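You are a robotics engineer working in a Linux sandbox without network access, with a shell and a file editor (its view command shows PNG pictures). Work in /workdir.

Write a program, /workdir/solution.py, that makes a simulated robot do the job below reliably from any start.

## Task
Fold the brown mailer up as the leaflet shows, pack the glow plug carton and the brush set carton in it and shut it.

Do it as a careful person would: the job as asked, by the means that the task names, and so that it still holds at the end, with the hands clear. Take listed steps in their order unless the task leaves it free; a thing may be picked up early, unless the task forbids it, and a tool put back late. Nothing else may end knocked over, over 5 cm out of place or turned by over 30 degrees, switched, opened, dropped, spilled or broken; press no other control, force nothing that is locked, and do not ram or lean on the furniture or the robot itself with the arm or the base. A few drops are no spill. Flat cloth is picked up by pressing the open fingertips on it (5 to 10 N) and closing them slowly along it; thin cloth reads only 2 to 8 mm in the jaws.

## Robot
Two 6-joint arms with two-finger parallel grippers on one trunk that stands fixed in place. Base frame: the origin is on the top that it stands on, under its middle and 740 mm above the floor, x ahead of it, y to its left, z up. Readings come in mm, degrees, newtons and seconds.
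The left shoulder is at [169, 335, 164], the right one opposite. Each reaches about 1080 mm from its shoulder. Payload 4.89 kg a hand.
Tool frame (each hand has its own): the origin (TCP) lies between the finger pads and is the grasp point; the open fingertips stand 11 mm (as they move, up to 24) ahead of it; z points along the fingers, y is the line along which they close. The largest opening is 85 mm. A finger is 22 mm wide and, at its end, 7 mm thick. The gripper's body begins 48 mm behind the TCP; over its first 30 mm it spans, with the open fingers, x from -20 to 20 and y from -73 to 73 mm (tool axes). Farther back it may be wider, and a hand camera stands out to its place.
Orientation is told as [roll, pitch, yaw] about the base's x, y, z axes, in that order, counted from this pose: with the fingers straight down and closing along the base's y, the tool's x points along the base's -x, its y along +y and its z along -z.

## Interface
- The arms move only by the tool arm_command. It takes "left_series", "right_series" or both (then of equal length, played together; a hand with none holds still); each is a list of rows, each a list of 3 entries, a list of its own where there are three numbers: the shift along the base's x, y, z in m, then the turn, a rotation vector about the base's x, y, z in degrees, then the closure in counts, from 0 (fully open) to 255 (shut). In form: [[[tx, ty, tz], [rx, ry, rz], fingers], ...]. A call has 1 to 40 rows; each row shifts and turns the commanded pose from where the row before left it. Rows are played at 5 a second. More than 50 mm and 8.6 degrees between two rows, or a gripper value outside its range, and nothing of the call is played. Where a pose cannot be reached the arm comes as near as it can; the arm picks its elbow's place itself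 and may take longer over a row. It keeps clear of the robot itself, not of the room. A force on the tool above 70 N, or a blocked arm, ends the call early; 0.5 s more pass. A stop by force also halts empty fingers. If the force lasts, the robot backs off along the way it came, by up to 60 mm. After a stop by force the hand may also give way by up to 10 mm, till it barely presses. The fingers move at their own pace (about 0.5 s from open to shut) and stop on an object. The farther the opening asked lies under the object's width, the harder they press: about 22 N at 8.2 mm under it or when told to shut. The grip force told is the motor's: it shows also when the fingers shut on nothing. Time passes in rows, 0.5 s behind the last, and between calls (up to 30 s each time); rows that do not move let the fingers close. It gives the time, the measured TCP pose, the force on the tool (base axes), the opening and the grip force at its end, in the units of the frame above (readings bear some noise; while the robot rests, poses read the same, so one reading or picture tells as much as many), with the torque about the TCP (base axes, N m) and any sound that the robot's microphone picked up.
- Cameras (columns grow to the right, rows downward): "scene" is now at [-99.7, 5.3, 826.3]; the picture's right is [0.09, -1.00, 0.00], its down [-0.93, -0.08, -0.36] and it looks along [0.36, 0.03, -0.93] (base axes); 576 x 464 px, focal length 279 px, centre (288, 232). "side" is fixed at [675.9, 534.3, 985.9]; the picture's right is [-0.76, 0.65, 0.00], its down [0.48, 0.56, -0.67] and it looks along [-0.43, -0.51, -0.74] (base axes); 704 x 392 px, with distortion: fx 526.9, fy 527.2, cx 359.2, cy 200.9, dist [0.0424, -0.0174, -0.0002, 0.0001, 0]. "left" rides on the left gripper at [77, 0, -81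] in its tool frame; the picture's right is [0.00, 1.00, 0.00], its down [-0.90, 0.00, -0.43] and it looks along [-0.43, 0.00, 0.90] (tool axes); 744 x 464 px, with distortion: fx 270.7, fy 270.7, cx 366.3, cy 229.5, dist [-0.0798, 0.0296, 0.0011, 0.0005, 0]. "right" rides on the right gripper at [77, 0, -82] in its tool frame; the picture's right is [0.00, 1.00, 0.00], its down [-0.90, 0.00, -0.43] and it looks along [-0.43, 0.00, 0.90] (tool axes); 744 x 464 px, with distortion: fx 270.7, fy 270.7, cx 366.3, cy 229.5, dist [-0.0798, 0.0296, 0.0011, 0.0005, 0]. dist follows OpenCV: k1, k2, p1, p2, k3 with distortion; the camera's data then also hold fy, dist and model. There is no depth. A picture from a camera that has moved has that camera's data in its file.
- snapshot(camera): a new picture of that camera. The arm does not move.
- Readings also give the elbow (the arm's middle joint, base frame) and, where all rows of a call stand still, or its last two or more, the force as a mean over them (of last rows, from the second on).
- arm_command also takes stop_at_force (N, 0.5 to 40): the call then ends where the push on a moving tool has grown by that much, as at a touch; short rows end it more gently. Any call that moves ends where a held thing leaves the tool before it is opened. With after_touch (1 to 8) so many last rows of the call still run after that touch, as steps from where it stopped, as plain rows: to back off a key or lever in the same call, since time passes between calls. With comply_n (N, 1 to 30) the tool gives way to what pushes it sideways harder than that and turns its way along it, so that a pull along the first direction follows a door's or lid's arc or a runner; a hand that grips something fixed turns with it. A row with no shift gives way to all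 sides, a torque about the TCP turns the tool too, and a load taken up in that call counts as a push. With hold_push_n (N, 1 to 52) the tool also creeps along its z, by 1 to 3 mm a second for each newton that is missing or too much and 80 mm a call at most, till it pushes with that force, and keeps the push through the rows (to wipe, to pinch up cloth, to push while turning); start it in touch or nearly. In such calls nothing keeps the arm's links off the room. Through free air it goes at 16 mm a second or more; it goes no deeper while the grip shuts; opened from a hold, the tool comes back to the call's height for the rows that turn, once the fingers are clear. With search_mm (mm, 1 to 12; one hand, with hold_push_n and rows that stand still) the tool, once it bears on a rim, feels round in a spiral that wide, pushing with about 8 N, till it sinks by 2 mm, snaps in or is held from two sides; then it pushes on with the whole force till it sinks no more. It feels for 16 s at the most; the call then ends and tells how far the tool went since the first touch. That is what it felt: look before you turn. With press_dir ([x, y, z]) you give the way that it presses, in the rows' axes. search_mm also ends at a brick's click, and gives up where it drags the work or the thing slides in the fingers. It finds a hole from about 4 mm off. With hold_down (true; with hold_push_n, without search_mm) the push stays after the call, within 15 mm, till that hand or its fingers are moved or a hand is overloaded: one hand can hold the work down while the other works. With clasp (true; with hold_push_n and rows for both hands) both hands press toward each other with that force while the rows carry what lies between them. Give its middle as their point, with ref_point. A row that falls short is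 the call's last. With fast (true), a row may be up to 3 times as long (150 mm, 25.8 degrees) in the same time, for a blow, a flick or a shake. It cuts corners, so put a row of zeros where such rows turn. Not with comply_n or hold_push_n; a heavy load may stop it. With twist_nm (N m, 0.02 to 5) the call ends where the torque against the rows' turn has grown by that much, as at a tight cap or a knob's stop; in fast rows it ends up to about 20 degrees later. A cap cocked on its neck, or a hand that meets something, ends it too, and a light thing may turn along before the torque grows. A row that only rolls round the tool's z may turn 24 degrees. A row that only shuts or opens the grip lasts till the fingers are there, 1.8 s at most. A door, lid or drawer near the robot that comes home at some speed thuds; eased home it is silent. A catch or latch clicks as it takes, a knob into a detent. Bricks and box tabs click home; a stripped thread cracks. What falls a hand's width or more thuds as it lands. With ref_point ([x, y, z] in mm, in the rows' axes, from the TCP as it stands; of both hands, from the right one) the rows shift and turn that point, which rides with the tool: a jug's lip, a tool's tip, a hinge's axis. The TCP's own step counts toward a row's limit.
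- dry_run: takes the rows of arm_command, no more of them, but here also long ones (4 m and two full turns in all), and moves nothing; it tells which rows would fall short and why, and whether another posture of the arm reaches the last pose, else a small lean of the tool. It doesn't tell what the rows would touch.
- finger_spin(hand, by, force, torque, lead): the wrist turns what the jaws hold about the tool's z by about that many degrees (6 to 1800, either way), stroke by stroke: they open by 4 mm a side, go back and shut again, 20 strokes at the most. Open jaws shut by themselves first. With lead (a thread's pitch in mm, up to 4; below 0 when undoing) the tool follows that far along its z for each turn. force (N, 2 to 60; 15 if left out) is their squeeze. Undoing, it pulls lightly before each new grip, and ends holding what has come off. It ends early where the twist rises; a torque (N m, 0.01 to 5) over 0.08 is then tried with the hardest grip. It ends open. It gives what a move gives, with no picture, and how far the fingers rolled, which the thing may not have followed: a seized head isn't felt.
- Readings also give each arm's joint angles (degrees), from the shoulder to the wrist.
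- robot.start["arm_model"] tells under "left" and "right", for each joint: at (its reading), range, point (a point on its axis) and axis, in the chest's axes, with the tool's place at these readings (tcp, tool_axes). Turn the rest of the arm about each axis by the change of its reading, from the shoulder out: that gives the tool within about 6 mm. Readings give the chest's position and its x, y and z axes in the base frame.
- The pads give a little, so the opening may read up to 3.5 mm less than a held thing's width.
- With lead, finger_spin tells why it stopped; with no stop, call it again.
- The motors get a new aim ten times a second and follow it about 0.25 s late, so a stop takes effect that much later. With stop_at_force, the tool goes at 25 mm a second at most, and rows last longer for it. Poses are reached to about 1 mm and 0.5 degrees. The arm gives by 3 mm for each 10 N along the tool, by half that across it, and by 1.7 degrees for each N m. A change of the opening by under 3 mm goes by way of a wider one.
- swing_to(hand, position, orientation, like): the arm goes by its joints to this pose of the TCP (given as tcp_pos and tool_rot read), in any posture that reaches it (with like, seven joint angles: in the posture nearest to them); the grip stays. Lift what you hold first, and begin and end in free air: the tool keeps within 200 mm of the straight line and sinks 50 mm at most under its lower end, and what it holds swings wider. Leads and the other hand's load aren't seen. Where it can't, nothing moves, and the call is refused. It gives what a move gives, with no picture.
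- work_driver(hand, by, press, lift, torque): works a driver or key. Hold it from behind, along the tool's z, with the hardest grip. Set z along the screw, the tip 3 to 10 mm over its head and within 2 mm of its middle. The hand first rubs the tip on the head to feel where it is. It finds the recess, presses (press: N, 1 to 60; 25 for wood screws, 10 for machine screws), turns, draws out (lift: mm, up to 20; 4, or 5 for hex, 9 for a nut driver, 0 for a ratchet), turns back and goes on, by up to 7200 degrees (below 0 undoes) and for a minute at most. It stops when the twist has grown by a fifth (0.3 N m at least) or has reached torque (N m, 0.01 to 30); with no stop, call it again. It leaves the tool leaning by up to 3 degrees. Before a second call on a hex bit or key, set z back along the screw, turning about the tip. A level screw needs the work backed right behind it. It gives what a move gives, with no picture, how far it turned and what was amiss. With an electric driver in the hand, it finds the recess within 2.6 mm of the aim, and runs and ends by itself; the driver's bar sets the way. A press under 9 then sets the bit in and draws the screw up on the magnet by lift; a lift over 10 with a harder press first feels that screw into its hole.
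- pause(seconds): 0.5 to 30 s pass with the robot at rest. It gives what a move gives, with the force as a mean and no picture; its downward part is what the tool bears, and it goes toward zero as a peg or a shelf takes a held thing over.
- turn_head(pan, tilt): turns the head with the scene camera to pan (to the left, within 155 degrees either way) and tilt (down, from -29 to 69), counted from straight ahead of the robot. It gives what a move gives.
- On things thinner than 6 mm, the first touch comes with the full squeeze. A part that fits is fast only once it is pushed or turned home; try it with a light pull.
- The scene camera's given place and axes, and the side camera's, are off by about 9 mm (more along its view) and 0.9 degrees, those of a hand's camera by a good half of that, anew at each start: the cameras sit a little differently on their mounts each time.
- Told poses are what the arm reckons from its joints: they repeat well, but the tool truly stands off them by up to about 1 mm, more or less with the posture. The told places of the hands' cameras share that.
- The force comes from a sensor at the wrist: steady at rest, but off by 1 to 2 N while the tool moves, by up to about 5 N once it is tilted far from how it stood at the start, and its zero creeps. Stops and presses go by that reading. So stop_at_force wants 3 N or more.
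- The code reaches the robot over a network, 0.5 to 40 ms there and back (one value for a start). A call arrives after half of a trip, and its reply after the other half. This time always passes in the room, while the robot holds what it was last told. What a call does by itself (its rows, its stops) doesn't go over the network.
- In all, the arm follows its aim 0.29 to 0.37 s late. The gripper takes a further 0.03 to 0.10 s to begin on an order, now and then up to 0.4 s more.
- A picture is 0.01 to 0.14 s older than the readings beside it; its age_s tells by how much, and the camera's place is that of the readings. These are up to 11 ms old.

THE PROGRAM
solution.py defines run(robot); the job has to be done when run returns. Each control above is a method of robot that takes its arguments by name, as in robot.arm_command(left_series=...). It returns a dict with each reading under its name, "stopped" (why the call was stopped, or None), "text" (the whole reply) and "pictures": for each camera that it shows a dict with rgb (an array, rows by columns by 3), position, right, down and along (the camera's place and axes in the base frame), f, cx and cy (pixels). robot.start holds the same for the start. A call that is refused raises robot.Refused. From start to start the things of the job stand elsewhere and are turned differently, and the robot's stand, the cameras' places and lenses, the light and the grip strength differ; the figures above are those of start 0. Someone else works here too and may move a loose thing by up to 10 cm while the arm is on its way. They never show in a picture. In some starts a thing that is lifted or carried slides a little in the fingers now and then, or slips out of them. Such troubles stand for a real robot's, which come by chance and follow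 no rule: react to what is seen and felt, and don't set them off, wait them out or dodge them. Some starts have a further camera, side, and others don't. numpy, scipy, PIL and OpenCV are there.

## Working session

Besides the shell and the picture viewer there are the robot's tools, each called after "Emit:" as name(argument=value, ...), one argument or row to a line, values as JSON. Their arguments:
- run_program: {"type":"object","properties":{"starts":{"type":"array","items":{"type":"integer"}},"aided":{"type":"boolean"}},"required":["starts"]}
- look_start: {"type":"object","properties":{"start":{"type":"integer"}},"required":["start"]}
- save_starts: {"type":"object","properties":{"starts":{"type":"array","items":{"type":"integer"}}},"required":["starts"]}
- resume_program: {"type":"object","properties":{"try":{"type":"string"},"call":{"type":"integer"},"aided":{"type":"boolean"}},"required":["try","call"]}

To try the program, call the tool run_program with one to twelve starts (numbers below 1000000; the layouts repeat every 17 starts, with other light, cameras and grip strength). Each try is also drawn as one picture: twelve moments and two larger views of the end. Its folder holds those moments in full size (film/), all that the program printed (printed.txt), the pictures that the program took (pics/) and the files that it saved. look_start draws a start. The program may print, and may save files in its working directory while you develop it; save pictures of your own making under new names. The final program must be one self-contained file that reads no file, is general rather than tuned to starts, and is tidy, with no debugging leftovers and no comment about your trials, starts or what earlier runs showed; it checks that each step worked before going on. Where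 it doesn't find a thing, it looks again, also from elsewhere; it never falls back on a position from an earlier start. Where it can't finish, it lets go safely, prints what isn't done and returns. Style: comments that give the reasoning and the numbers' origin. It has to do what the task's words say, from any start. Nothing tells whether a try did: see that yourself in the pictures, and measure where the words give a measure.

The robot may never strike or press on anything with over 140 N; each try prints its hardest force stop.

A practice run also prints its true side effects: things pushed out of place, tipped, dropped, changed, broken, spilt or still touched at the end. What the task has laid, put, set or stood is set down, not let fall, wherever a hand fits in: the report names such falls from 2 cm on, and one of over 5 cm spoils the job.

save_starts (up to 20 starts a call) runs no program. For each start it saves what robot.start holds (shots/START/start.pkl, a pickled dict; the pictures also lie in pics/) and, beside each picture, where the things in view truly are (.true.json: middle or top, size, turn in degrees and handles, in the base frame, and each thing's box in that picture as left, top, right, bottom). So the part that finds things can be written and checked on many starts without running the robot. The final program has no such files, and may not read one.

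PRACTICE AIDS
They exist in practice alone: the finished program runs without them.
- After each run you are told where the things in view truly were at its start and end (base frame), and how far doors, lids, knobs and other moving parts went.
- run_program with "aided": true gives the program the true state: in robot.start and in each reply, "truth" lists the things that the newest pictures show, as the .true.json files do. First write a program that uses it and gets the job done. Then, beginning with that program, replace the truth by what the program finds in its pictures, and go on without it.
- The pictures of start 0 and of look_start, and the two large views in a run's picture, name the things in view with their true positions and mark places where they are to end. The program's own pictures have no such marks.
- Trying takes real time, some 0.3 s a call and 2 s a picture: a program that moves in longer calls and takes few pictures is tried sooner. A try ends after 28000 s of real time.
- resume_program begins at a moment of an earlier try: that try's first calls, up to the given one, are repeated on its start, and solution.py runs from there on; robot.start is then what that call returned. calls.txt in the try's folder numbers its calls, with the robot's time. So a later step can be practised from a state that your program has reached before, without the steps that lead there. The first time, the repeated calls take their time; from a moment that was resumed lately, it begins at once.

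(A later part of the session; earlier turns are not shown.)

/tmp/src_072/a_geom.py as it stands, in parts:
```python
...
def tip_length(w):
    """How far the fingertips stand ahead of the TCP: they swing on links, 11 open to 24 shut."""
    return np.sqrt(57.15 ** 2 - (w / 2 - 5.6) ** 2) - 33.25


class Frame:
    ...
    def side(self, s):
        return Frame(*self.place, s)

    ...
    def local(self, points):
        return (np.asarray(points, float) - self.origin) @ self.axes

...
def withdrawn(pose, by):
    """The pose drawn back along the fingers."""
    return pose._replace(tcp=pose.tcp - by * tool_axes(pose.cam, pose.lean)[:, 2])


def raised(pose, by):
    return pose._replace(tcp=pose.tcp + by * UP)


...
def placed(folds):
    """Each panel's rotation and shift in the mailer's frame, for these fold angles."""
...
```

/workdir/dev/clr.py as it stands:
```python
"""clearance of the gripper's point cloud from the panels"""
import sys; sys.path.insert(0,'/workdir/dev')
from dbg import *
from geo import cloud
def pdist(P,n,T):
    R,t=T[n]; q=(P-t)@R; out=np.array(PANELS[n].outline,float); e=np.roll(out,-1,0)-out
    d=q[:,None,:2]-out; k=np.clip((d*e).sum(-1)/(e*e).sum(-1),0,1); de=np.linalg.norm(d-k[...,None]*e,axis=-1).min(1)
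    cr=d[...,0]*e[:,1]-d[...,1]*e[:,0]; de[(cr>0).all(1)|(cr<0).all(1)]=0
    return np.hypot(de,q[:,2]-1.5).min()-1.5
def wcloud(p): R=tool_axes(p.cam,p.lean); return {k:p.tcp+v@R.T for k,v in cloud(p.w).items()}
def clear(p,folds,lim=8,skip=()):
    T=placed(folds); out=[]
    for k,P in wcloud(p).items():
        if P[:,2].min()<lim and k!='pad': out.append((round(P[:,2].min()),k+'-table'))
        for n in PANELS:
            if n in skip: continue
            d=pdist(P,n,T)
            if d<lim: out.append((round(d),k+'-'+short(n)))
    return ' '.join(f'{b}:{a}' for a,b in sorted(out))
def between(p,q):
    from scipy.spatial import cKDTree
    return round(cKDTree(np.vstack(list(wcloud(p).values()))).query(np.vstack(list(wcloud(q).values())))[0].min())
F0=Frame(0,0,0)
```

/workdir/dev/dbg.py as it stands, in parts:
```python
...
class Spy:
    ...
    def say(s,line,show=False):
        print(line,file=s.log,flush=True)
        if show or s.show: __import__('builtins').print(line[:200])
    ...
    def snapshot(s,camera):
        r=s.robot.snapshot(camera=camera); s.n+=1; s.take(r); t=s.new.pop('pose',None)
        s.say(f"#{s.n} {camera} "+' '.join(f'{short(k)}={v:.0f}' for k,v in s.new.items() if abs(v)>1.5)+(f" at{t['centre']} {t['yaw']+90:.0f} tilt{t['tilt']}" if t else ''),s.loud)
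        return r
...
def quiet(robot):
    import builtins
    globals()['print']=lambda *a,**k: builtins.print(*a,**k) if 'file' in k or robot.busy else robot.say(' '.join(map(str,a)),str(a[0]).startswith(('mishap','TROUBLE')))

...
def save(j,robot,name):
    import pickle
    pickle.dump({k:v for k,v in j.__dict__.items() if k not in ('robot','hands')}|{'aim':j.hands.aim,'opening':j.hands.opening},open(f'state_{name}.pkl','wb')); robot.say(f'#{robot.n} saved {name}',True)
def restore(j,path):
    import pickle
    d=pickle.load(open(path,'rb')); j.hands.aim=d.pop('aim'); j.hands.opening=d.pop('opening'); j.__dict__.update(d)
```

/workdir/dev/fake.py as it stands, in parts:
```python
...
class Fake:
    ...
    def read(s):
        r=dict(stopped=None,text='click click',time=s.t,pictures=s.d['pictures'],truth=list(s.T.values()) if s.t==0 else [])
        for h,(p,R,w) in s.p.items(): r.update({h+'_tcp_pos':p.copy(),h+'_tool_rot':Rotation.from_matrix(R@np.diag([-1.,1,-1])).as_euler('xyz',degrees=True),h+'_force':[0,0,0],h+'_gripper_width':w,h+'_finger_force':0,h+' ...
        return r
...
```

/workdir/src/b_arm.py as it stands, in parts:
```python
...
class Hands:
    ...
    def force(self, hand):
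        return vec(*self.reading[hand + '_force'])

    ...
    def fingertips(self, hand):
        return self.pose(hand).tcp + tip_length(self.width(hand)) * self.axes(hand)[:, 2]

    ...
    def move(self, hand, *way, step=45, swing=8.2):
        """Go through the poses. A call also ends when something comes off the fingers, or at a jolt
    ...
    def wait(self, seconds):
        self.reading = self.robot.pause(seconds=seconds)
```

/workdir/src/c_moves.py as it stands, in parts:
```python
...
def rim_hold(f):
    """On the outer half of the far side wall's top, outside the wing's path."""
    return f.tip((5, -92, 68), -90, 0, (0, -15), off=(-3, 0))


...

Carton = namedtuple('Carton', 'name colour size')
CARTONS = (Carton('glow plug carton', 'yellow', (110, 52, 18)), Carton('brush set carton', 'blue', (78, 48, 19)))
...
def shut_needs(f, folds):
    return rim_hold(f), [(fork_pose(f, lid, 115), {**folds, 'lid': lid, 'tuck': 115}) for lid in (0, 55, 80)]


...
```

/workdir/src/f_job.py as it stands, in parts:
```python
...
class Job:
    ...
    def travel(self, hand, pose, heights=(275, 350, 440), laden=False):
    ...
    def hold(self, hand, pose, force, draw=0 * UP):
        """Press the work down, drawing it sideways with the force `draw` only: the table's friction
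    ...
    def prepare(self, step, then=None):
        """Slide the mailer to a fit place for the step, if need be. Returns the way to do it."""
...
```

View /workdir/runs/077_start0/film.png

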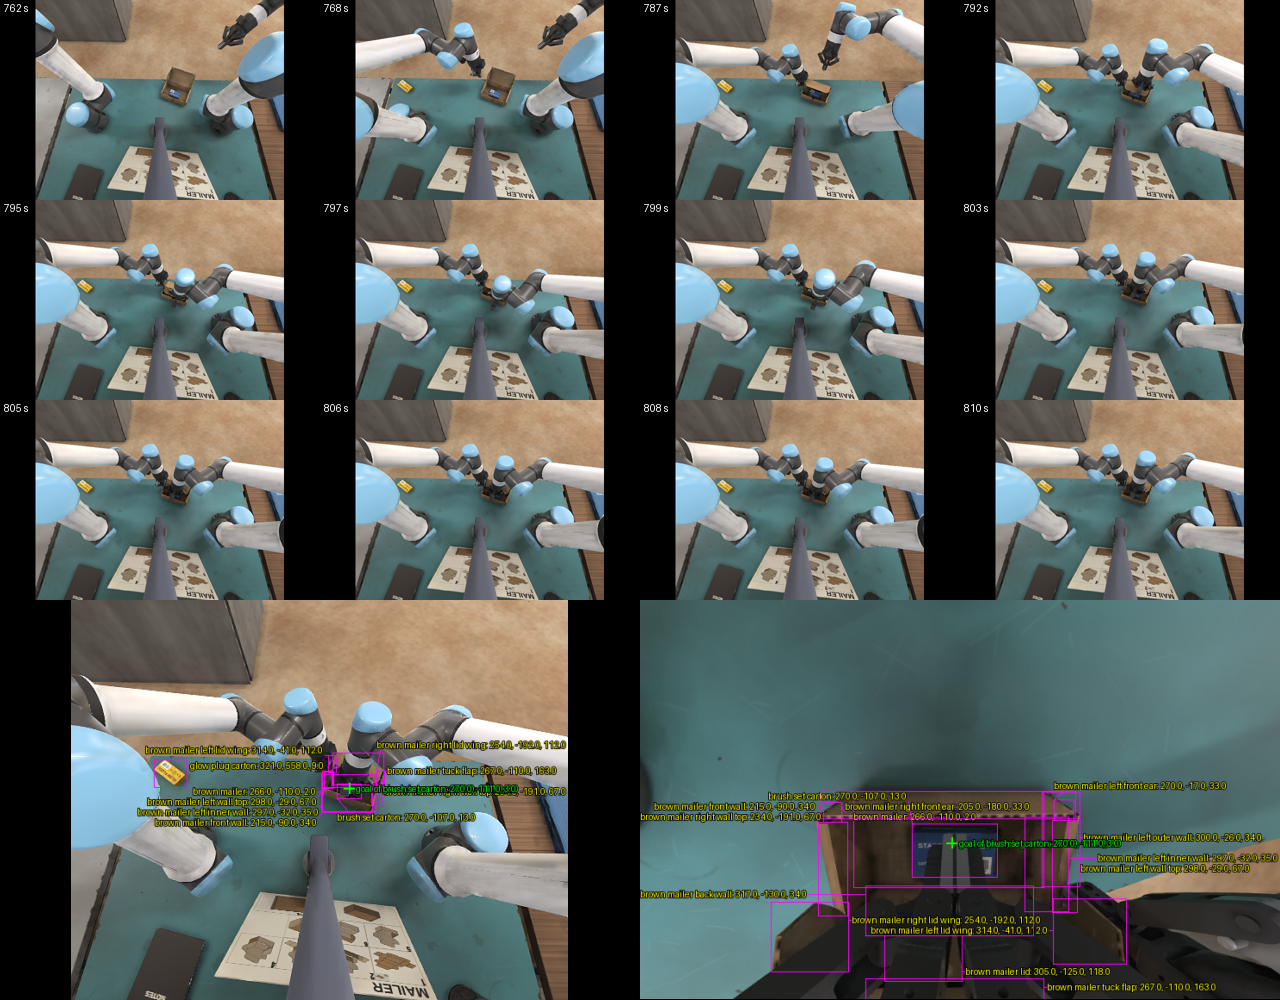

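```bash
cd /workdir; cat > /tmp/g.py <<'E'
import sys; sys.path.insert(0,'/workdir/dev')
from clr import *
for back in (87,89,91):
  for tuck in (90,95,100,105,110,115,120):
    out=[]
    for lid in range(30,91,1):
        R,t=placed({'back':back,'lid':lid,'tuck':tuck})['tuck']
        p=R@vec(282,0,0)+t
        if p[2]<66.5:
            c=R@vec(224,0,0)+t
            out=(lid,p.round(1),c.round(1)); break
    print(back,tuck,out)
print()
for lid,tuck in ((42,98),(48,109.5),(47.6,113.6),(55,112),(60,110),(65,105),(70,103),(80,96),(89,90)):
    R,t=placed({'back':91,'lid':lid,'tuck':tuck})['tuck']
    print(lid,tuck,[ (R@vec(224+r,0,0)+t)[[0,2]].round(1).tolist() for r in (0,20,30,45,58)], 'slope',91+lid+tuck-270)
E
python3 /tmp/g.py; grep -n "" runs/077_start0/log.txt | sed -n 1,60p | cut -c1-200
```

```text
87 90 (65, array([-63.9,   0. ,  65.2]), array([-36.6,   0. , 116.4]))
87 95 (64, array([-59.4,   0. ,  64.9]), array([-35.8,   0. , 117.9]))
87 100 (63, array([-54.8,   0. ,  64.9]), array([-34.9,   0. , 119.4]))
87 105 (62, array([-50. ,   0. ,  65.2]), array([-34. ,   0. , 120.9]))
87 110 (61, array([-45.2,   0. ,  65.6]), array([-33.1,   0. , 122.4]))
87 115 (60, array([-40.2,   0. ,  66.4]), array([-32.1,   0. , 123.8]))
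87 120 (60, array([-35.2,   0. ,  65.8]), array([-32.2,   0. , 123.7]))
89 90 (63, array([-66.1,   0. ,  65.3]), array([-38.9,   0. , 116.5]))
89 95 (62, array([-61.7,   0. ,  65. ]), array([-38.1,   0. , 118. ]))
89 100 (61, array([-57.,   0.,  65.]), array([-37.2,   0. , 119.5]))
89 105 (60, array([-52.3,   0. ,  65.2]), array([-36.3,   0. , 121. ]))
89 110 (59, array([-47.4,   0. ,  65.7]), array([-35.4,   0. , 122.4]))
89 115 (58, array([-42.5,   0. ,  66.5]), array([-34.4,   0. , 123.9]))
89 120 (58, array([-37.5,   0. ,  65.8]), array([-34.4,   0. , 123.8]))
91 90 (61, array([-68.4,   0. ,  65.3]), array([-41.2,   0. , 116.5]))
91 95 (60, array([-63.9,   0. ,  65. ]), array([-40.3,   0. , 118. ]))
91 100 (59, array([-59.3,   0. ,  65. ]), array([-39.5,   0. , 119.5]))
91 105 (58, array([-54.6,   0. ,  65.2]), array([-38.6,   0. , 121. ]))
91 110 (57, array([-49.7,   0. ,  65.7]), array([-37.6,   0. , 122.4]))
91 115 (56, array([-44.8,   0. ,  66.5]), array([-36.7,   0. , 123.9]))
91 120 (56, array([-39.7,   0. ,  65.8]), array([-36.7,   0. , 123.8]))

42 98 [[-19.9, 144.2], [-32.5, 128.7], [-38.8, 120.9], [-48.2, 109.3], [-56.4, 99.2]] slope -39
48 109.5 [[-27.8, 135.9], [-35.1, 117.3], [-38.8, 108.0], [-44.3, 94.1], [-49.0, 82.0]] slope -21.5
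47.6 113.6 [[-27.3, 136.4], [-33.4, 117.3], [-36.5, 107.8], [-41.1, 93.5], [-45.1, 81.2]] slope -17.80000000000001
55 112 [[-35.7, 125.5], [-39.8, 106.0], [-41.9, 96.2], [-45.0, 81.5], [-47.7, 68.8]] slope -12
60 110 [[-40.5, 117.6], [-43.6, 97.9], [-45.1, 88.0], [-47.5, 73.2], [-49.5, 60.3]] slope -9
65 105 [[-44.5, 109.4], [-47.7, 89.7], [-49.2, 79.8], [-51.6, 65.0], [-53.6, 52.1]] slope -9
70 103 [[-47.9, 100.8], [-50.0, 80.9], [-51.0, 71.0], [-52.6, 56.1], [-54.0, 43.1]] slope -6
80 96 [[-52.3, 83.0], [-53.4, 63.0], [-53.9, 53.0], [-54.7, 38.1], [-55.4, 25.1]] slope -3
89 90 [[-53.6, 66.5], [-53.6, 46.5], [-53.6, 36.5], [-53.6, 21.5], [-53.6, 8.5]] slope 0
1:shut_needs Way(margin=np.float64(25.0), hand='right', s=-1, option=()) [ 269.1 -108.9  -22.5]
2:#1 scene tuck=63 w-=87 lid=-24 w+=85 t-=88 be-=89 back=86 o-=90 i-=91 t+=87 front=90 i+=92 at[266.0, -110.0, 2.0] -22 tilt0
3:start b=85.5 l=-23.9 t=63.4 f=90.4 F[-0.1  0.3 -1.7] tip[ 198.  -129.6  318.7]
4:#2 dry_run ok
5:#3 768s l24 tip[  8.3 122.5 163.5] F[ 0.3 -0.2  0.4] w0.0 oF[ 1.  -0.3 -1.4] el118 j7 -78 
6:#4 scene w+=85 t+=87 tuck=63 o+=90 i+=92 lid=-24 back=86 front=90 w-=87 t-=88 i-=91 be-=89 at[266.0, -110.0, 2.0] -22 tilt0
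7:#5 right w+=85 t+=87 tuck=63 o+=90 i+=92 lid=-24 back=86 front=90 w-=87 t-=88 i-=91 be-=89 at[266.0, -110.0, 2.0] -22 tilt0
8:#6 771s l5 tip[  8.7 101.   82. ] F[0.7 0.1 0.1] w0.0 oF[ 1.1 -0.2 -0.9] el124 j7 -76 
9:#7 773s l5 tip[ 9.  97.3 66.6] F[-0.2 -0.2  4. ] w0.0 oF[ 1.3 -0.5 -1.1] el124 j7 -75 
10:#8 775s l5 tip[ 9.  97.3 66.4] F[-1.9  0.4  7.9] w0.0 oF[ 1.2 -0.4 -1.3] el124 j7 -75 
11:#9 776s l6 tip[ 9.1 97.  66.3] F[-0.5 -0.2 14.8] w0.0 oF[ 1.4 -0.3 -1.6] el125 j7 -75 
12:#10 778s l5 tip[ 9.  96.2 66.2] F[-1.7  0.2 20. ] w0.0 oF[ 0.8 -0.3 -1.7] el125 j7 -75 
13:#11 779s l4 tip[ 9.  96.  66.2] F[ 0.3  0.4 22.4] w0.0 oF[ 1.2 -0.3 -1.5] el125 j7 -75 
14:#12 dry_run ok
15:#13 782s r9 tip[149.6   0.5 179.6] F[ 0.3 -0.2 -0.6] w0.0 oF[ 1.3  0.5 20.4] el108 j7 30 
16:#14 786s r15 tip[-10.3   2.6 121.1] F[2.5 0.  0.8] w0.0 oF[ 0.6  0.9 21.9] el127 j7 43 
17:#15 scene w+=89 t+=88 lid=50 o+=90 i+=92 tuck=55 w-=88 t-=88 back=91 front=90 i-=91 o-=90 at[266.0, -110.0, 2.0] -22 tilt0
18:pushed b=91.2 l=50.5 t=54.9 f=90.4 F[ 2.5 -0.1  0.8] tip[-10.3   2.6 121.1]
19:#16 787s r5 tip[ 83.8   1.4 200.7] F[-0.  -0.8 -0.7] w0.0 oF[ 0.6  0.8 21.9] el111 j7 34 
20:#17 scene w+=85 t+=88 o+=90 i+=92 lid=21 tuck=55 back=91 front=90 w-=87 t-=88 i-=91 be-=90 at[266.0, -110.0, 2.0] -22 tilt0
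21:released b=91.2 l=20.9 t=54.9 f=90.4 F[-0.   0.8 -0.7] tip[ 83.8   1.4 200.7]
22:#18 790s r5 tip[-28.7 -21.4 190.4] F[-0.1 -0.9 -1.3] w0.0 oF[ 0.6  0.  21.5] el123 j7 44 
23:#19 792s r4 tip[-43.1 -21.9 156. ] F[-0.1 -0.3  1.3] w0.0 oF[ 0.7  0.9 21.7] el130 j7 54 
24:#20 scene w+=87 t+=87 tuck=74 o+=90 i+=92 lid=26 w-=87 back=91 front=90 t-=88 i-=91 o-=90 at[266.0, -110.0, 2.0] -22 tilt0
25:tuck(26.9, 74.9) b=91.2 l=25.8 t=74.0 f=90.4 F[-0.1  0.3  1.3] tip[-43.1 -21.9 156. ]
26:#21 794s r5 tip[-54.7 -21.5 114.7] F[-1.9 -0.2  2.3] w0.0 oF[ 0.9  1.1 22.1] el137 j7 65 
27:#22 scene w+=89 t+=87 tuck=98 o+=90 i+=92 lid=41 w-=88 front=90 t-=88 back=91 i-=91 o-=90 at[266.0, -110.0, 2.0] -22 tilt0
28:tuck(42, 95) b=91.2 l=41.2 t=97.9 f=90.4 F[-1.9  0.2  2.3] tip[-54.7 -21.5 114.7]
29:#23 795s r3 tip[-54.3 -21.8  94.7] F[-2.6  0.7  1.9] w0.0 oF[ 0.9  0.8 21.3] el139 j7 69 
30:#24 scene w+=89 t+=87 tuck=110 o+=90 i+=92 lid=48 w-=88 front=90 t-=88 i-=91 o-=90 back=91 at[266.0, -110.0, 2.0] -22 tilt0
31:tuck(50, 105) b=91.2 l=48.4 t=109.5 f=90.4 F[-2.6 -0.6  1.9] tip[-54.3 -21.8  94.7]
32:#25 796s r2 tip[-55.6 -21.9  79.1] F[-1.6 -0.3  1.6] w0.0 oF[ 1.1  0.5 21.4] el141 j7 72 
33:#26 scene w+=89 t+=87 tuck=114 o+=90 i+=92 front=90 lid=48 w-=88 t-=88 i-=91 o-=90 back=91 at[266.0, -110.0, 2.0] -22 tilt0
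34:tuck(58, 106) b=91.2 l=47.6 t=113.6 f=90.4 F[-1.6  0.3  1.6] tip[-55.6 -21.9  79.1]
35:#27 797s r2 tip[-57.2 -21.5  67.9] F[-0.2 -1.2  1.1] w0.0 oF[ 1.5  0.6 21.2] el142 j7 72 
36:#28 scene w+=85 t+=87 o+=90 i+=92 front=90 tuck=65 t-=88 w-=87 lid=21 i-=91 o-=90 back=91 at[266.0, -110.0, 2.0] -22 tilt0
37:tuck(64, 105) b=91.1 l=21.3 t=65.2 f=90.4 F[-0.2  1.2  1.1] tip[-57.2 -21.5  67.9]
38:#29 798s r1 tip[-58.4 -21.5  65.5] F[ 1.6 -2.1 12.5] w0.0 oF[ 1.1  0.7 21.3] el142 j7 72 
39:#30 scene w+=85 t+=87 o+=90 i+=92 front=90 tuck=65 t-=88 w-=87 lid=21 i-=91 o-=90 back=91 at[266.0, -110.0, 2.0] -22 tilt0
40:tuck(68, 103) b=91.1 l=21.3 t=65.2 f=90.0 F[ 1.6  2.  12.5] tip[-58.4 -21.5  65.5]
41:#31 799s r3 tip[-72.8 -22.1 135.3] F[-0.2 -0.4 -0.1] w0.0 oF[ 0.8  0.9 21.4] el135 j7 74 
42:#32 scene w+=85 t+=87 o+=90 i+=92 tuck=65 lid=21 w-=87 back=91 front=89 t-=88 i-=91 o-=90 at[266.0, -110.0, 2.0] -22 tilt0
43:free b=91.1 l=21.3 t=65.2 f=88.6 F[-0.2  0.4 -0.1] tip[-72.8 -22.1 135.3]
44:#32 saved in
45:#33 800s r3 tip[-27.2   3.  124. ] F[-1.2 -2.4  0.9] w0.0 oF[ 0.4  2.  21.6] el131 j7 56 
46:#34 802s r5 tip[-39.5   2.8 102.1] F[-0.6 -1.7  0.9] w0.0 oF[ 1.5  0.7 20.2] el134 j7 58 
47:#35 scene t+=87 w+=85 tuck=107 o+=90 i+=92 lid=15 front=89 w-=87 t-=88 back=90 i-=91 o-=90 at[266.0, -110.0, 2.0] -22 tilt0
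48:press70 b=90.0 l=14.7 t=107.2 f=88.6 F[-0.6  1.8  0.9] tip[-39.5   2.8 102.1]
49:#36 803s r3 tip[-43.5   3.2  90.5] F[-1.4  0.1  1.7] w0.0 oF[ 0.7  0.6 21. ] el135 j7 58 
50:#37 scene t+=87 w+=85 tuck=112 o+=90 i+=92 lid=21 front=89 w-=87 t-=88 back=90 i-=91 o-=90 at[266.0, -110.0, 2.0] -22 tilt0
51:press78 b=89.9 l=20.6 t=111.8 f=88.6 F[-1.4 -0.1  1.7] tip[-43.5   3.2  90.5]
52:#38 804s r2 tip[-45.1   3.6  81. ] F[-1.  -1.4  2.1] w0.0 oF[ 0.7  0.7 21.3] el136 j7 59 
53:#39 scene w+=85 t+=88 tuck=116 o+=90 i+=92 front=89 lid=24 w-=87 t-=88 back=90 i-=91 o-=90 at[266.0, -110.0, 2.0] -22 tilt0
54:press84 b=89.9 l=24.3 t=116.0 f=88.6 F[-0.9  1.4  2.1] tip[-45.1   3.6  81. ]
55:#40 805s r2 tip[-46.3   3.3  74.3] F[-1.7 -0.4  1.5] w0.0 oF[ 0.6  0.9 21.5] el136 j7 59 
56:#41 scene w+=85 t+=88 tuck=117 o+=90 i+=92 front=89 lid=24 w-=87 t-=88 i-=91 back=90 o-=90 at[266.0, -110.0, 2.0] -22 tilt0
57:press88 b=89.9 l=24.1 t=117.4 f=88.6 F[-1.7  0.4  1.5] tip[-46.3   3.3  74.3]
58:#42 806s r1 tip[-46.4   3.5  69.9] F[-0.6  0.7  1.3] w0.0 oF[ 0.8  0.4 21.2] el137 j7 59 
59:#43 scene w+=85 t+=88 o+=90 i+=92 tuck=119 front=89 lid=24 w-=87 t-=88 i-=91 back=90 o-=90 at[266.0, -110.0, 2.0] -22 tilt0
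60:press91 b=89.9 l=24.1 t=118.8 f=88.6 F[-0.6 -0.7  1.3] tip[-46.4   3.5  69.9]
```

```bash
cd /workdir; cat > /tmp/new_fork.py <<'E'
def fork_pose(f, lid, tuck, r, w=50, out=0):
    """Fingers astride the lid's front corner: the front one on the tuck, r from the corner, and the
    rear one on the lid, as soon as a lean of 25 degrees lets it get there."""
    places = placed({'back': 90, 'lid': lid, 'tuck': tuck})
    tip = places['tuck'][0] @ vec(224 + r, 0, -out) + places['tuck'][1]
    rotation, shift = places['lid']
    depth = (tip - shift) @ rotation[:, 2]
    lean = np.degrees(np.arccos(np.clip(depth / w, -1, 1))) - lid
    return f.tip(tip, 90, w, (min(lean, 25), 0), off=(0, -w / 2))
E
cat > /tmp/g.py <<'E'
import sys; sys.path.insert(0,'/workdir/dev')
from clr import *
exec(open('/tmp/new_fork.py').read())
box={**STANDING,**{(n,s):90 for n in (*EARS,*FLAP,'wing') for s in (1,-1)},'back':90}
for a in ((-25,62,38),(-15,72,38),(5,80,38),(25,88,38),(42,98,38),(50,108,37),(56,113,35),(62,111,30),(70,103,24),(80,96,12),(88,91,2)):
    p=fork_pose(F0,*a); print(a,p.lean.round(1),withdrawn(p,-tip_length(50)).tcp.round(1),clear(p,{**box,'lid':a[0],'tuck':a[1]},6),between(p,rim_hold(F0)))
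E
python3 /tmp/g.py
```

```text
(-25, 62, 38) [25.  0.  0.] [ 99.4   0.  182.3] pad-tuck:-1 89
(-15, 72, 38) [25.  0.  0.] [ 72.8   0.  179.3] pad-tuck:-1 77
(5, 80, 38) [25.  0.  0.] [ 29.8   0.  165.3] pad-tuck:0 pad-lid:5 70
(25, 88, 38) [13.  0.  0.] [ -1.6   0.  142.6] pad-lid:0 pad-tuck:0 54
(42, 98, 38) [-3.9  0.   0. ] [-16.9   0.  118.1] pad-lid:0 pad-tuck:0 50
(50, 108, 37) [-8.  0.  0.] [-16.9   0.  103.7] pad-lid:0 pad-tuck:0 49
(56, 113, 35) [-9.3  0.   0. ] [-16.5   0.   95.2] pad-lid:0 pad-tuck:0 47
(62, 111, 30) [-8.9  0.   0. ] [-19.2   0.   90.1] pad-lid:0 pad-tuck:0 46
(70, 103, 24) [-10.3   0.    0. ] [-24.5   0.   83.2] pad-lid:0 pad-tuck:0 48
(80, 96, 12) [-5.8  0.   0. ] [-26.9   0.   75.4] pad-lid:0 pad-tuck:0 pad-front:5 45
(88, 91, 2) [-2.  0.  0.] [-27.5   0.   69.1] pad-lid:0 pad-tuck:0 pad-front:1 43
```

```bash
cd /workdir; python3 - <<'E'
import re
s=open('src/c_moves.py').read()
a=s.index('def fork_pose'); b=s.index('Carton = namedtuple')
s=s[:a]+open('/tmp/new_fork.py').read()+'\n\n'+s[b:]
s=s.replace("""[(fork_pose(f, lid, 115), {**folds, 'lid': lid, 'tuck': 115}) for lid in (0, 55, 80)]""","""[(fork_pose(f, lid, tuck, r), {**folds, 'lid': lid, 'tuck': tuck}) for lid, tuck, r in ((-25, 62, 38), (5, 80, 38), (56, 113, 35), (88, 91, 2))]""")
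open('src/c_moves.py','w').write(s)
E
cat > solution.py <<'E'
import sys; sys.path.insert(0,'/workdir/dev')
from dbg import *
def run(robot):
    robot=Spy(robot); quiet(robot); j=Job(robot); hands=j.hands
    restore(j,'/workdir/runs/075_start0/state_packed.pkl')
    def st(tag):
        robot.snapshot(camera='scene'); robot.say(tag+' '+' '.join(f'{k[0]}={robot.new.get(k,np.nan):.1f}' for k in ('back','lid','tuck','front'))+f' F{hands.force(hand)@f.axes} tip{robot.f.side(1).local(hands.fingertips(hand))}',True)
    try:
        hand,f,_=j.prepare(Step(shut_needs,None)); st('start'); print(j.folds)
        j.hold(OTHER[hand],rim_hold(f),22)
        l0,t0=j.folds['lid'],j.folds['tuck']
        j.travel(hand,fork_pose(f,l0,t0,38,out=50)); hands.move(hand,fork_pose(f,l0,t0,38,out=10))
        way=[(l0,t0,38),(-15,72,38),(5,80,38),(25,88,38),(42,98,38),(50,108,37),(56,113,35),(62,111,30),(70,103,24),(80,96,12),(88,91,2),(91,90,0)]
        for a,b in zip(way,way[1:]):
            hands.move(hand,*[fork_pose(f,*c) for c in np.linspace(a,b,4)[1:]],step=10); st(f'{b}')
        save(j,robot,'in')
        hands.move(hand,raised(hands.aim[hand],30),step=5); st('up')
        hands.wait(10); st('later')
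    except Trouble as e: print('TROUBLE',e)
E
```

```text
(no output)
```

Emit:
resume_program(
  try="075_start0",
  call=443,
  aided=true,
)

```text
start 0: the program ran to its end; ended at 816 s after 42 calls; force stops 0; side effects: post box left roll is still touched; glow plug carton was let fall 2 cm into its place; picture: runs/078_start0/film.png
truly, at the start (base frame, mm): brown mailer middle [277.0, 49.0, 2.0], turned 80.0 degrees; glow plug carton middle [171.0, -321.0, 9.0], turned -67.0 degrees; brown mailer inside top [273.0, 49.0, 3.0], turned 80.0 degrees; brush set carton middle [103.0, 297.0, 10.0], turned 42.0 degrees; brown mailer left front ear middle [340.0, -76.0, 2.0], turned to -0.0 degrees (shut 90.0, open 0.0); brown mailer front wall middle [362.0, 33.0, 2.0], turned to 0.0 degrees (shut 90.0, open 0.0); brown mailer left outer wall middle [254.0, -73.0, 2.0], turned to -0.0 degrees (shut 90.0, open 0.0)
truly, at the end (base frame, mm): brown mailer middle [266.0, -110.0, 2.0], turned -112.0 degrees; glow plug carton middle [321.0, 558.0, 9.0], turned 55.0 degrees; brown mailer inside top [270.0, -111.0, 3.0], turned -112.0 degrees; brush set carton middle [270.0, -107.0, 13.0], turned 67.0 degrees; brown mailer left wall top middle [299.0, -29.0, 67.0], turned to 87.4 degrees (shut 90.0, open 0.0); brown mailer left lid wing middle [299.0, -37.0, 43.0], turned to 89.1 degrees (shut 90.0, open 0.0); brown mailer left outer wall middle [300.0, -26.0, 34.0], turned to 89.8 degrees (shut 90.0, open 0.0); brown mailer lid middle [270.0, -111.0, 67.0], turned to 90.8 degrees (shut 90.0, open 0.0); brown mailer left inner wall middle [298.0, -32.0, 35.0], turned to 91.9 degrees (shut 90.0, open 0.0); brown mailer tuck flap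 middle [220.0, -91.0, 39.0], turned to 88.7 degrees (shut 90.0, open 0.0); brown mailer front wall middle [217.0, -90.0, 34.0], turned to 90.3 degrees (shut 90.0, open 0.0); brown mailer right wall top middle [234.0, -191.0, 67.0], turned to 88.2 degrees (shut 90.0, open 0.0); brown mailer right lid wing middle [240.0, -185.0, 43.0], turned to 89.0 degrees (shut 90.0, open 0.0); brown mailer back wall middle [317.0, -130.0, 34.0], turned to 88.5 degrees (shut 90.0, open 0.0); brown mailer right inner wall middle [235.0, -188.0, 35.0], turned to 91.1 degrees (shut 90.0, open 0.0); brown mailer right outer wall middle [233.0, -194.0, 34.0], turned to 89.6 degrees (shut 90.0, open 0.0)
truly, parts that move: brown mailer left front ear turns from 90 (shut) to 0 (open) degrees: -0 at the start, -0 to -0 on the way, -0 at the end; brown mailer front wall turns from 90 (shut) to 0 (open) degrees: 0 at the start, 0 to 90.4 on the way, 90.3 at the end; brown mailer left outer wall turns from 90 (shut) to 0 (open) degrees: -0 at the start, -0 to 89.8 on the way, 89.8 at the end; brown mailer tuck flap turns from 90 (shut) to 0 (open) degrees: 63.4 at the start, 63.4 to 108.7 on the way, 88.7 at the end; brown mailer right lid wing turns from 90 (shut) to 0 (open) degrees: 86.6 at the start, 86.6 to 89 on the way, 89 at the end; brown mailer lid turns from 90 (shut) to 0 (open) degrees: -23.9 at the start, -23.9 to 90.8 on the way, 90.8 at the end; brown mailer left lid wing turns from 90 (shut) to 0 (open) degrees: 84.9 at the start, 84.9 to 89.1 on the way, 89.1 at the end; brown mailer right wall top turns from 90 (shut) to 0 (open) degrees: 88.2 at the start, 88.2 to 88.2 on the way, 88.2 at the end
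start b=85.5 l=-23.9 t=63.4 f=90.4 F[-0.1  0.3 -1.7] tip[ 198.  -129.6  318.7]
{'front': np.float64(90.0), 'back': np.float64(86.0), 'lid': np.float64(-24.0), 'tuck': np.float64(63.0), ('front ear', 1): np.float64(80.0), ('back ear', 1): np.float64(81.0), ('wing', 1): np.float64(53.0), ('outer', 1): np.float64(89.0), ('top', 1): np.float64(86.0), ('inner', 1): np.float64(90.0), ('front ear', -1): np.float64(83.0), ('back ear', -1): np.float64(84.0), ('wing', -1): np.float64(86.0), ('outer', -1): np.float64(89.0), ('top', -1): np.float64(83.0), ('inner', -1): np.float64(90.0)}
(-15, 72, 38) b=85.5 l=-13.9 t=79.4 f=90.4 F[ 0.9  0.9 -0.2] tip[ 75.1   1.  179. ]
(5, 80, 38) b=85.5 l=7.9 t=80.9 f=90.4 F[0.6 0.4 1.5] tip[ 32.2   1.4 165.2]
(25, 88, 38) b=87.0 l=28.1 t=84.6 f=90.4 F[0.7 0.  0.8] tip[  0.8   2.1 143. ]
(42, 98, 38) b=87.7 l=43.8 t=95.3 f=90.4 F[-0.4  1.3  3.6] tip[-14.7   2.4 118.3]
(50, 108, 37) b=87.7 l=51.0 t=104.5 f=90.4 F[-1.9 -1.5  3.4] tip[-14.9   2.5 104.6]
(56, 113, 35) b=87.7 l=55.5 t=108.7 f=90.4 F[-2.7 -0.5  6.5] tip[-14.2   2.6  96.9]
(62, 111, 30) b=87.7 l=61.1 t=106.1 f=90.4 F[-3.2  0.6  7. ] tip[-17.4   2.5  92. ]
(70, 103, 24) b=88.5 l=68.5 t=103.1 f=90.4 F[ 1.2 -0.8  3.7] tip[-21.4   2.6  84.9]
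(80, 96, 12) b=88.5 l=79.7 t=97.7 f=90.4 F[-0.5  1.1  3.4] tip[-24.6   2.6  76.5]
(88, 91, 2) b=88.5 l=88.6 t=90.8 f=90.4 F[-1.5  0.2  2.5] tip[-25.4   2.6  69.9]
(91, 90, 0) b=88.5 l=90.8 t=88.6 f=90.4 F[-1.1  2.6  7. ] tip[-25.3   2.3  67.3]
#38 saved in
up b=88.5 l=90.8 t=88.6 f=90.4 F[-0.5  0.5 -0.6] tip[-24.9   1.7  95.4]
later b=88.5 l=90.8 t=88.7 f=90.3 F[0.5 0.6 0.5] tip[-24.9   1.7  95.3]
```

```bash
cd /workdir; tail -n 22 runs/078_start0/log.txt | cut -c1-200; grep -n -i "click" runs/078_start0/log.txt | head; tail -5 runs/078_start0/calls.txt | cut -c1-200; sed -n '/#42[0-9]/,$p' runs/075_start0/log.txt | head -5; tail -n 42 runs/075_start0/log.txt | cut -c1-170
```

```text
(62, 111, 30) b=87.7 l=61.1 t=106.1 f=90.4 F[-3.2  0.6  7. ] tip[-17.4   2.5  92. ]
#29 798s r3 tip[-21.2   2.2  84.6] F[-0.9 -0.1  1.8] w50.4 oF[0.9 1.1 1.6] el138 j7 -22 stopped in row 3 (right hand): the held thing left the tool
#30 799s l1 tip[10.  96.4 66.4] F[ 0.8  0.7 23.9] w0.0 oF[-0.6 -0.4  1.1] el125 j7 -75 
#31 800s r2 tip[-21.4   2.6  84.9] F[1.2 0.8 3.7] w50.4 oF[ 0.8  1.1 23.8] el138 j7 -22 
#32 scene t+=87 tuck=103 w+=89 lid=68 o+=90 i+=92 front=90 w-=89 t-=88 back=88 i-=91 o-=90 at[266.0, -110.0, 2.0] -22 tilt0
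(70, 103, 24) b=88.5 l=68.5 t=103.1 f=90.4 F[ 1.2 -0.8  3.7] tip[-21.4   2.6  84.9]
#33 801s r3 tip[-24.6   2.6  76.5] F[-0.5 -1.1  3.4] w50.0 oF[ 0.5  0.6 24.1] el138 j7 -24 
#34 scene t+=87 lid=80 w+=89 tuck=98 o+=90 i+=92 front=90 w-=89 t-=88 back=88 i-=91 o-=90 at[266.0, -110.0, 2.0] -22 tilt0
(80, 96, 12) b=88.5 l=79.7 t=97.7 f=90.4 F[-0.5  1.1  3.4] tip[-24.6   2.6  76.5]
#35 802s r3 tip[-25.4   2.6  69.9] F[-1.5 -0.2  2.5] w50.0 oF[ 0.7  0.3 23.8] el138 j7 -27 
#36 scene t+=87 lid=89 w+=89 tuck=91 o+=90 i+=92 front=90 t-=88 w-=89 back=88 i-=91 o-=90 at[266.0, -110.0, 2.0] -22 tilt0
(88, 91, 2) b=88.5 l=88.6 t=90.8 f=90.4 F[-1.5  0.2  2.5] tip[-25.4   2.6  69.9]
#37 804s r3 tip[-25.3   2.3  67.3] F[-1.1 -2.6  7. ] w50.0 oF[ 0.7  0.6 23.9] el138 j7 -27 
#38 scene t+=87 lid=91 w+=89 tuck=89 o+=90 i+=92 front=90 t-=88 back=88 w-=89 i-=91 o-=90 at[266.0, -110.0, 2.0] -22 tilt0
(91, 90, 0) b=88.5 l=90.8 t=88.6 f=90.4 F[-1.1  2.6  7. ] tip[-25.3   2.3  67.3]
#38 saved in
#39 805s r6 tip[-24.9   1.7  95.4] F[-0.5 -0.5 -0.6] w49.6 oF[-0.3  0.4 25.2] el136 j7 -27 
#40 scene t+=87 w+=89 o+=90 lid=91 i+=92 tuck=89 front=90 t-=88 w-=89 back=88 i-=91 o-=90 at[266.0, -110.0, 2.0] -22 tilt0
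up b=88.5 l=90.8 t=88.6 f=90.4 F[-0.5  0.5 -0.6] tip[-24.9   1.7  95.4]
#41 pause {'seconds': 10}
#42 scene t+=87 w+=89 o+=90 lid=91 i+=92 tuck=89 front=90 t-=88 w-=89 back=88 i-=91 o-=90 at[266.0, -110.0, 2.0] -22 tilt0
later b=88.5 l=90.8 t=88.7 f=90.3 F[0.5 0.6 0.5] tip[-24.9   1.7  95.3]
481 803.5 s snapshot
482 805.4 s arm_command
483 805.4 s snapshot
484 816.0 s pause
485 816.0 s snapshot
#163 724s l1 tip[-170.5  638.9   52.2] F[ 1.3  0.6 -1. ] w52.0 oF[ 0.7 -0.4 -1.1] el148 j7 -172 
#164 dry_run ok
#165 730s l26 tip[-46.1   1.   96.9] F[ 0.4  0.6 -0.7] w52.0 oF[ 1.1 -0.3 -1.2] el111 j7 126 
#166 732s l6 tip[-0.7  0.5 51.9] F[ 0.8  0.3 -0.4] w52.0 oF[ 0.8 -0.3 -1.8] el109 j7 123 
#167 734s l9 tip[-0.8  0.1 21.9] F[0.3 0.9 3.3] w52.0 oF[ 0.4 -0.1 -1.6] el110 j7 123 stopped in row 9 (left hand): the force on the tool changed by as much as was asked;
touch True
#168 scene front=90 back=87 i+=92 i-=91 t+=87 o+=90 t-=88 o-=90 fe+=90 fe-=90 be+=90 be-=90 lid=-26 at[268.0, -108.0, 2.0] -21 tilt0
#169 735s l1 tip[-0.8  0.1 23.5] F[1.1 0.2 0.7] w59.6 oF[ 0.8  0.1 -1.3] el110 j7 123 
#170 737s l4 tip[-3.1  0.  98.5] F[ 1.  -0.1  0.4] w59.6 oF[ 0.8 -0.9 -1.1] el106 j7 124 
#171 left lid=-26 front=90 t-=88 t+=87 back=87 w-=86 w+=86 i-=91 i+=92 tuck=64 o-=90 o+=90 fe-=90 at[271.0, -109.0, 2.0] -22 tilt0
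#172 dry_run ok
#173 741s l16 tip[-33.7 431.5 320.8] F[-0.2  1.  -1.7] w0.0 oF[ 0.9 -0.7 -1.2] el99 j7 24 
#174 scene tuck=64 w-=86 lid=-26 w+=86 t-=88 be-=90 back=87 o-=90 i-=91 fe-=90 t+=87 be+=90 front=90 at[271.0, -109.0, 2.0] -22 tilt0
#175 left tuck=64 w-=86 lid=-26 w+=86 t-=88 be-=90 back=87 o-=90 i-=91 fe-=90 t+=87 be+=90 at[271.0, -109.0, 2.0] -22 tilt0
#176 right tuck=64 w-=86 lid=-26 w+=86 t-=88 be-=90 back=87 o-=90 i-=91 fe-=90 t+=87 be+=90 at[271.0, -109.0, 2.0] -22 tilt0
#176 look front=90 back=86 lid=-24 tuck=63 fe+=80/90 be+=81/90 w+=53/86 o+=89 t+=87 i+=90 fe-=84/90 be-=84/90 w-=86 o-=89 t-=85/88 i-=90 at[ 269. -109.  -23.] err[-2.  -0
grasp brush set carton [ 337.9 -555.6  -69.1] right [410. 320. 335.] (180, 0) 25.0
#177 dry_run ok
#178 746s r10 tip[ 228.1 -388.4   57.4] F[ 0.3 -0.7  0.9] w71.6 oF[ 0.2  1.2 -2.1] el147 j7 17 
#179 dry_run ok
#180 right w-=86 be-=90 o-=90 t-=88 i-=91 fe-=90 lid=-26 tuck=64 back=87 w+=86 at[271.0, -109.0, 2.0] -22 tilt0
hover [ 337.9 -555.6  -69.1] [ 340.8 -552.2  -59.9]
#181 748s r2 tip[ 230.7 -384.7   41.8] F[-0.4  0.   0.3] w71.6 oF[-0.2  1.2 -2.5] el148 j7 9 
#182 749s r6 tip[ 229.8 -384.5   12.6] F[-0.1 -0.6  0.7] w71.6 oF[ 0.1  0.8 -2.3] el151 j7 9 
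#183 751s r1 tip[ 230.  -384.4    7. ] F[-0.9 -0.6  3.3] w48.0 oF[-0.2  1.2 -2. ] el151 j7 9 
#184 752s r1 tip[ 230.2 -384.3   51.5] F[ 0.4 -0.  -1.1] w48.0 oF[ 0.   1.3 -2.1] el147 j7 9 
#185 dry_run ok
#186 757s r25 tip[-47.8  -1.8  97. ] F[-0.4 -0.5 -0.5] w48.0 oF[ 0.8  1.5 -2. ] el135 j7 -26 
#187 759s r6 tip[-2.2 -1.7 51.9] F[-0.1 -1.2  0.1] w48.0 oF[ 0.6  1.5 -1.7] el138 j7 -32 
#188 761s r5 tip[-2.  -1.3 28.4] F[ 0.3 -0.2  0.5] w48.0 oF[ 0.2  1.4 -1.7] el140 j7 -32 stopped in row 5 (right hand): the force on the tool changed by as much as was as
touch True
#189 scene front=90 back=87 i-=91 i+=92 t-=88 t+=87 o-=90 fe-=90 o+=90 be-=90 fe+=90 be+=90 at[271.0, -109.0, 2.0] -22 tilt0
#190 762s r1 tip[-2.  -1.2 29.7] F[-0.6 -0.  -0.2] w55.2 oF[ 0.4  1.4 -1.8] el140 j7 -32 
#191 764s r4 tip[-2.  -1.5 98.4] F[ 0.1 -0.5  0. ] w55.2 oF[ 0.1  1.4 -1.6] el135 j7 -33 
#192 right lid=-26 front=90 t-=88 back=87 w-=86 t+=87 w+=86 tuck=64 i-=91 i+=92 o-=90 fe-=90 at[271.0, -109.0, 2.0] -22 tilt0
#193 dry_run ok
#194 769s r22 tip[ 193.6 -132.6  319.3] F[ 1.4 -0.4 -1.5] w0.0 oF[-0.2  1.4 -2.1] el99 j7 24 
#195 scene tuck=64 w-=86 lid=-26 w+=86 t-=88 be-=90 back=87 o-=90 i-=91 fe-=90 t+=87 be+=90 at[271.0, -109.0, 2.0] -22 tilt0
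#196 left tuck=64 w-=86 lid=-26 w+=86 t-=88 be-=90 back=87 o-=90 i-=91 fe-=90 t+=87 be+=90 at[271.0, -109.0, 2.0] -22 tilt0
#197 right tuck=64 w-=86 lid=-26 w+=86 t-=88 be-=90 back=87 o-=90 i-=91 fe-=90 t+=87 be+=90 at[271.0, -109.0, 2.0] -22 tilt0
#197 look front=90 back=86 lid=-24 tuck=63 fe+=80/90 be+=81/90 w+=53/86 o+=89 t+=86 i+=90 fe-=83/90 be-=84/90 w-=86 o-=89 t-=83/88 i-=90 at[ 269. -109.  -23.] err[-1.8 -0
#197 saved packed
```

```bash
cd /workdir; for r in 074_start0 074_start4 074_start14 075_start0 078_start0; do echo $r $(stat -c %y runs/$r/solution.py | cut -c12-19) $(stat -c %y runs/$r/pics/$(ls -tr runs/$r/pics | head -1) | cut -c12-19) $(stat -c %y runs/$r/film.png | cut -c12-19) $(wc -l < runs/$r/calls.txt); done; nproc; python3 - <<'E'
from PIL import Image
import glob
fs=sorted(glob.glob('/workdir/shots/*/pics/000_scene.png'))
print(len(fs))
ims=[Image.open(f).convert('RGB').crop((130,310,450,464)).rotate(180).resize((640,308),Image.LANCZOS) for f in fs[:6]]
o=Image.new('RGB',(1280,924))
for i,im in enumerate(ims): o.paste(im,((i%2)*640,(i//2)*308))
o.save('/workdir/pics/t.png')
E
```

```text
074_start0 00:01:18 00:00:00 00:00:00 282
074_start4 00:01:18 00:00:00 00:00:00 234
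074_start14 00:01:18 00:00:00 00:00:00 214
075_start0 00:37:43 00:00:00 00:00:00 443
078_start0 01:53:24 00:00:00 00:00:00 485
2
17
```

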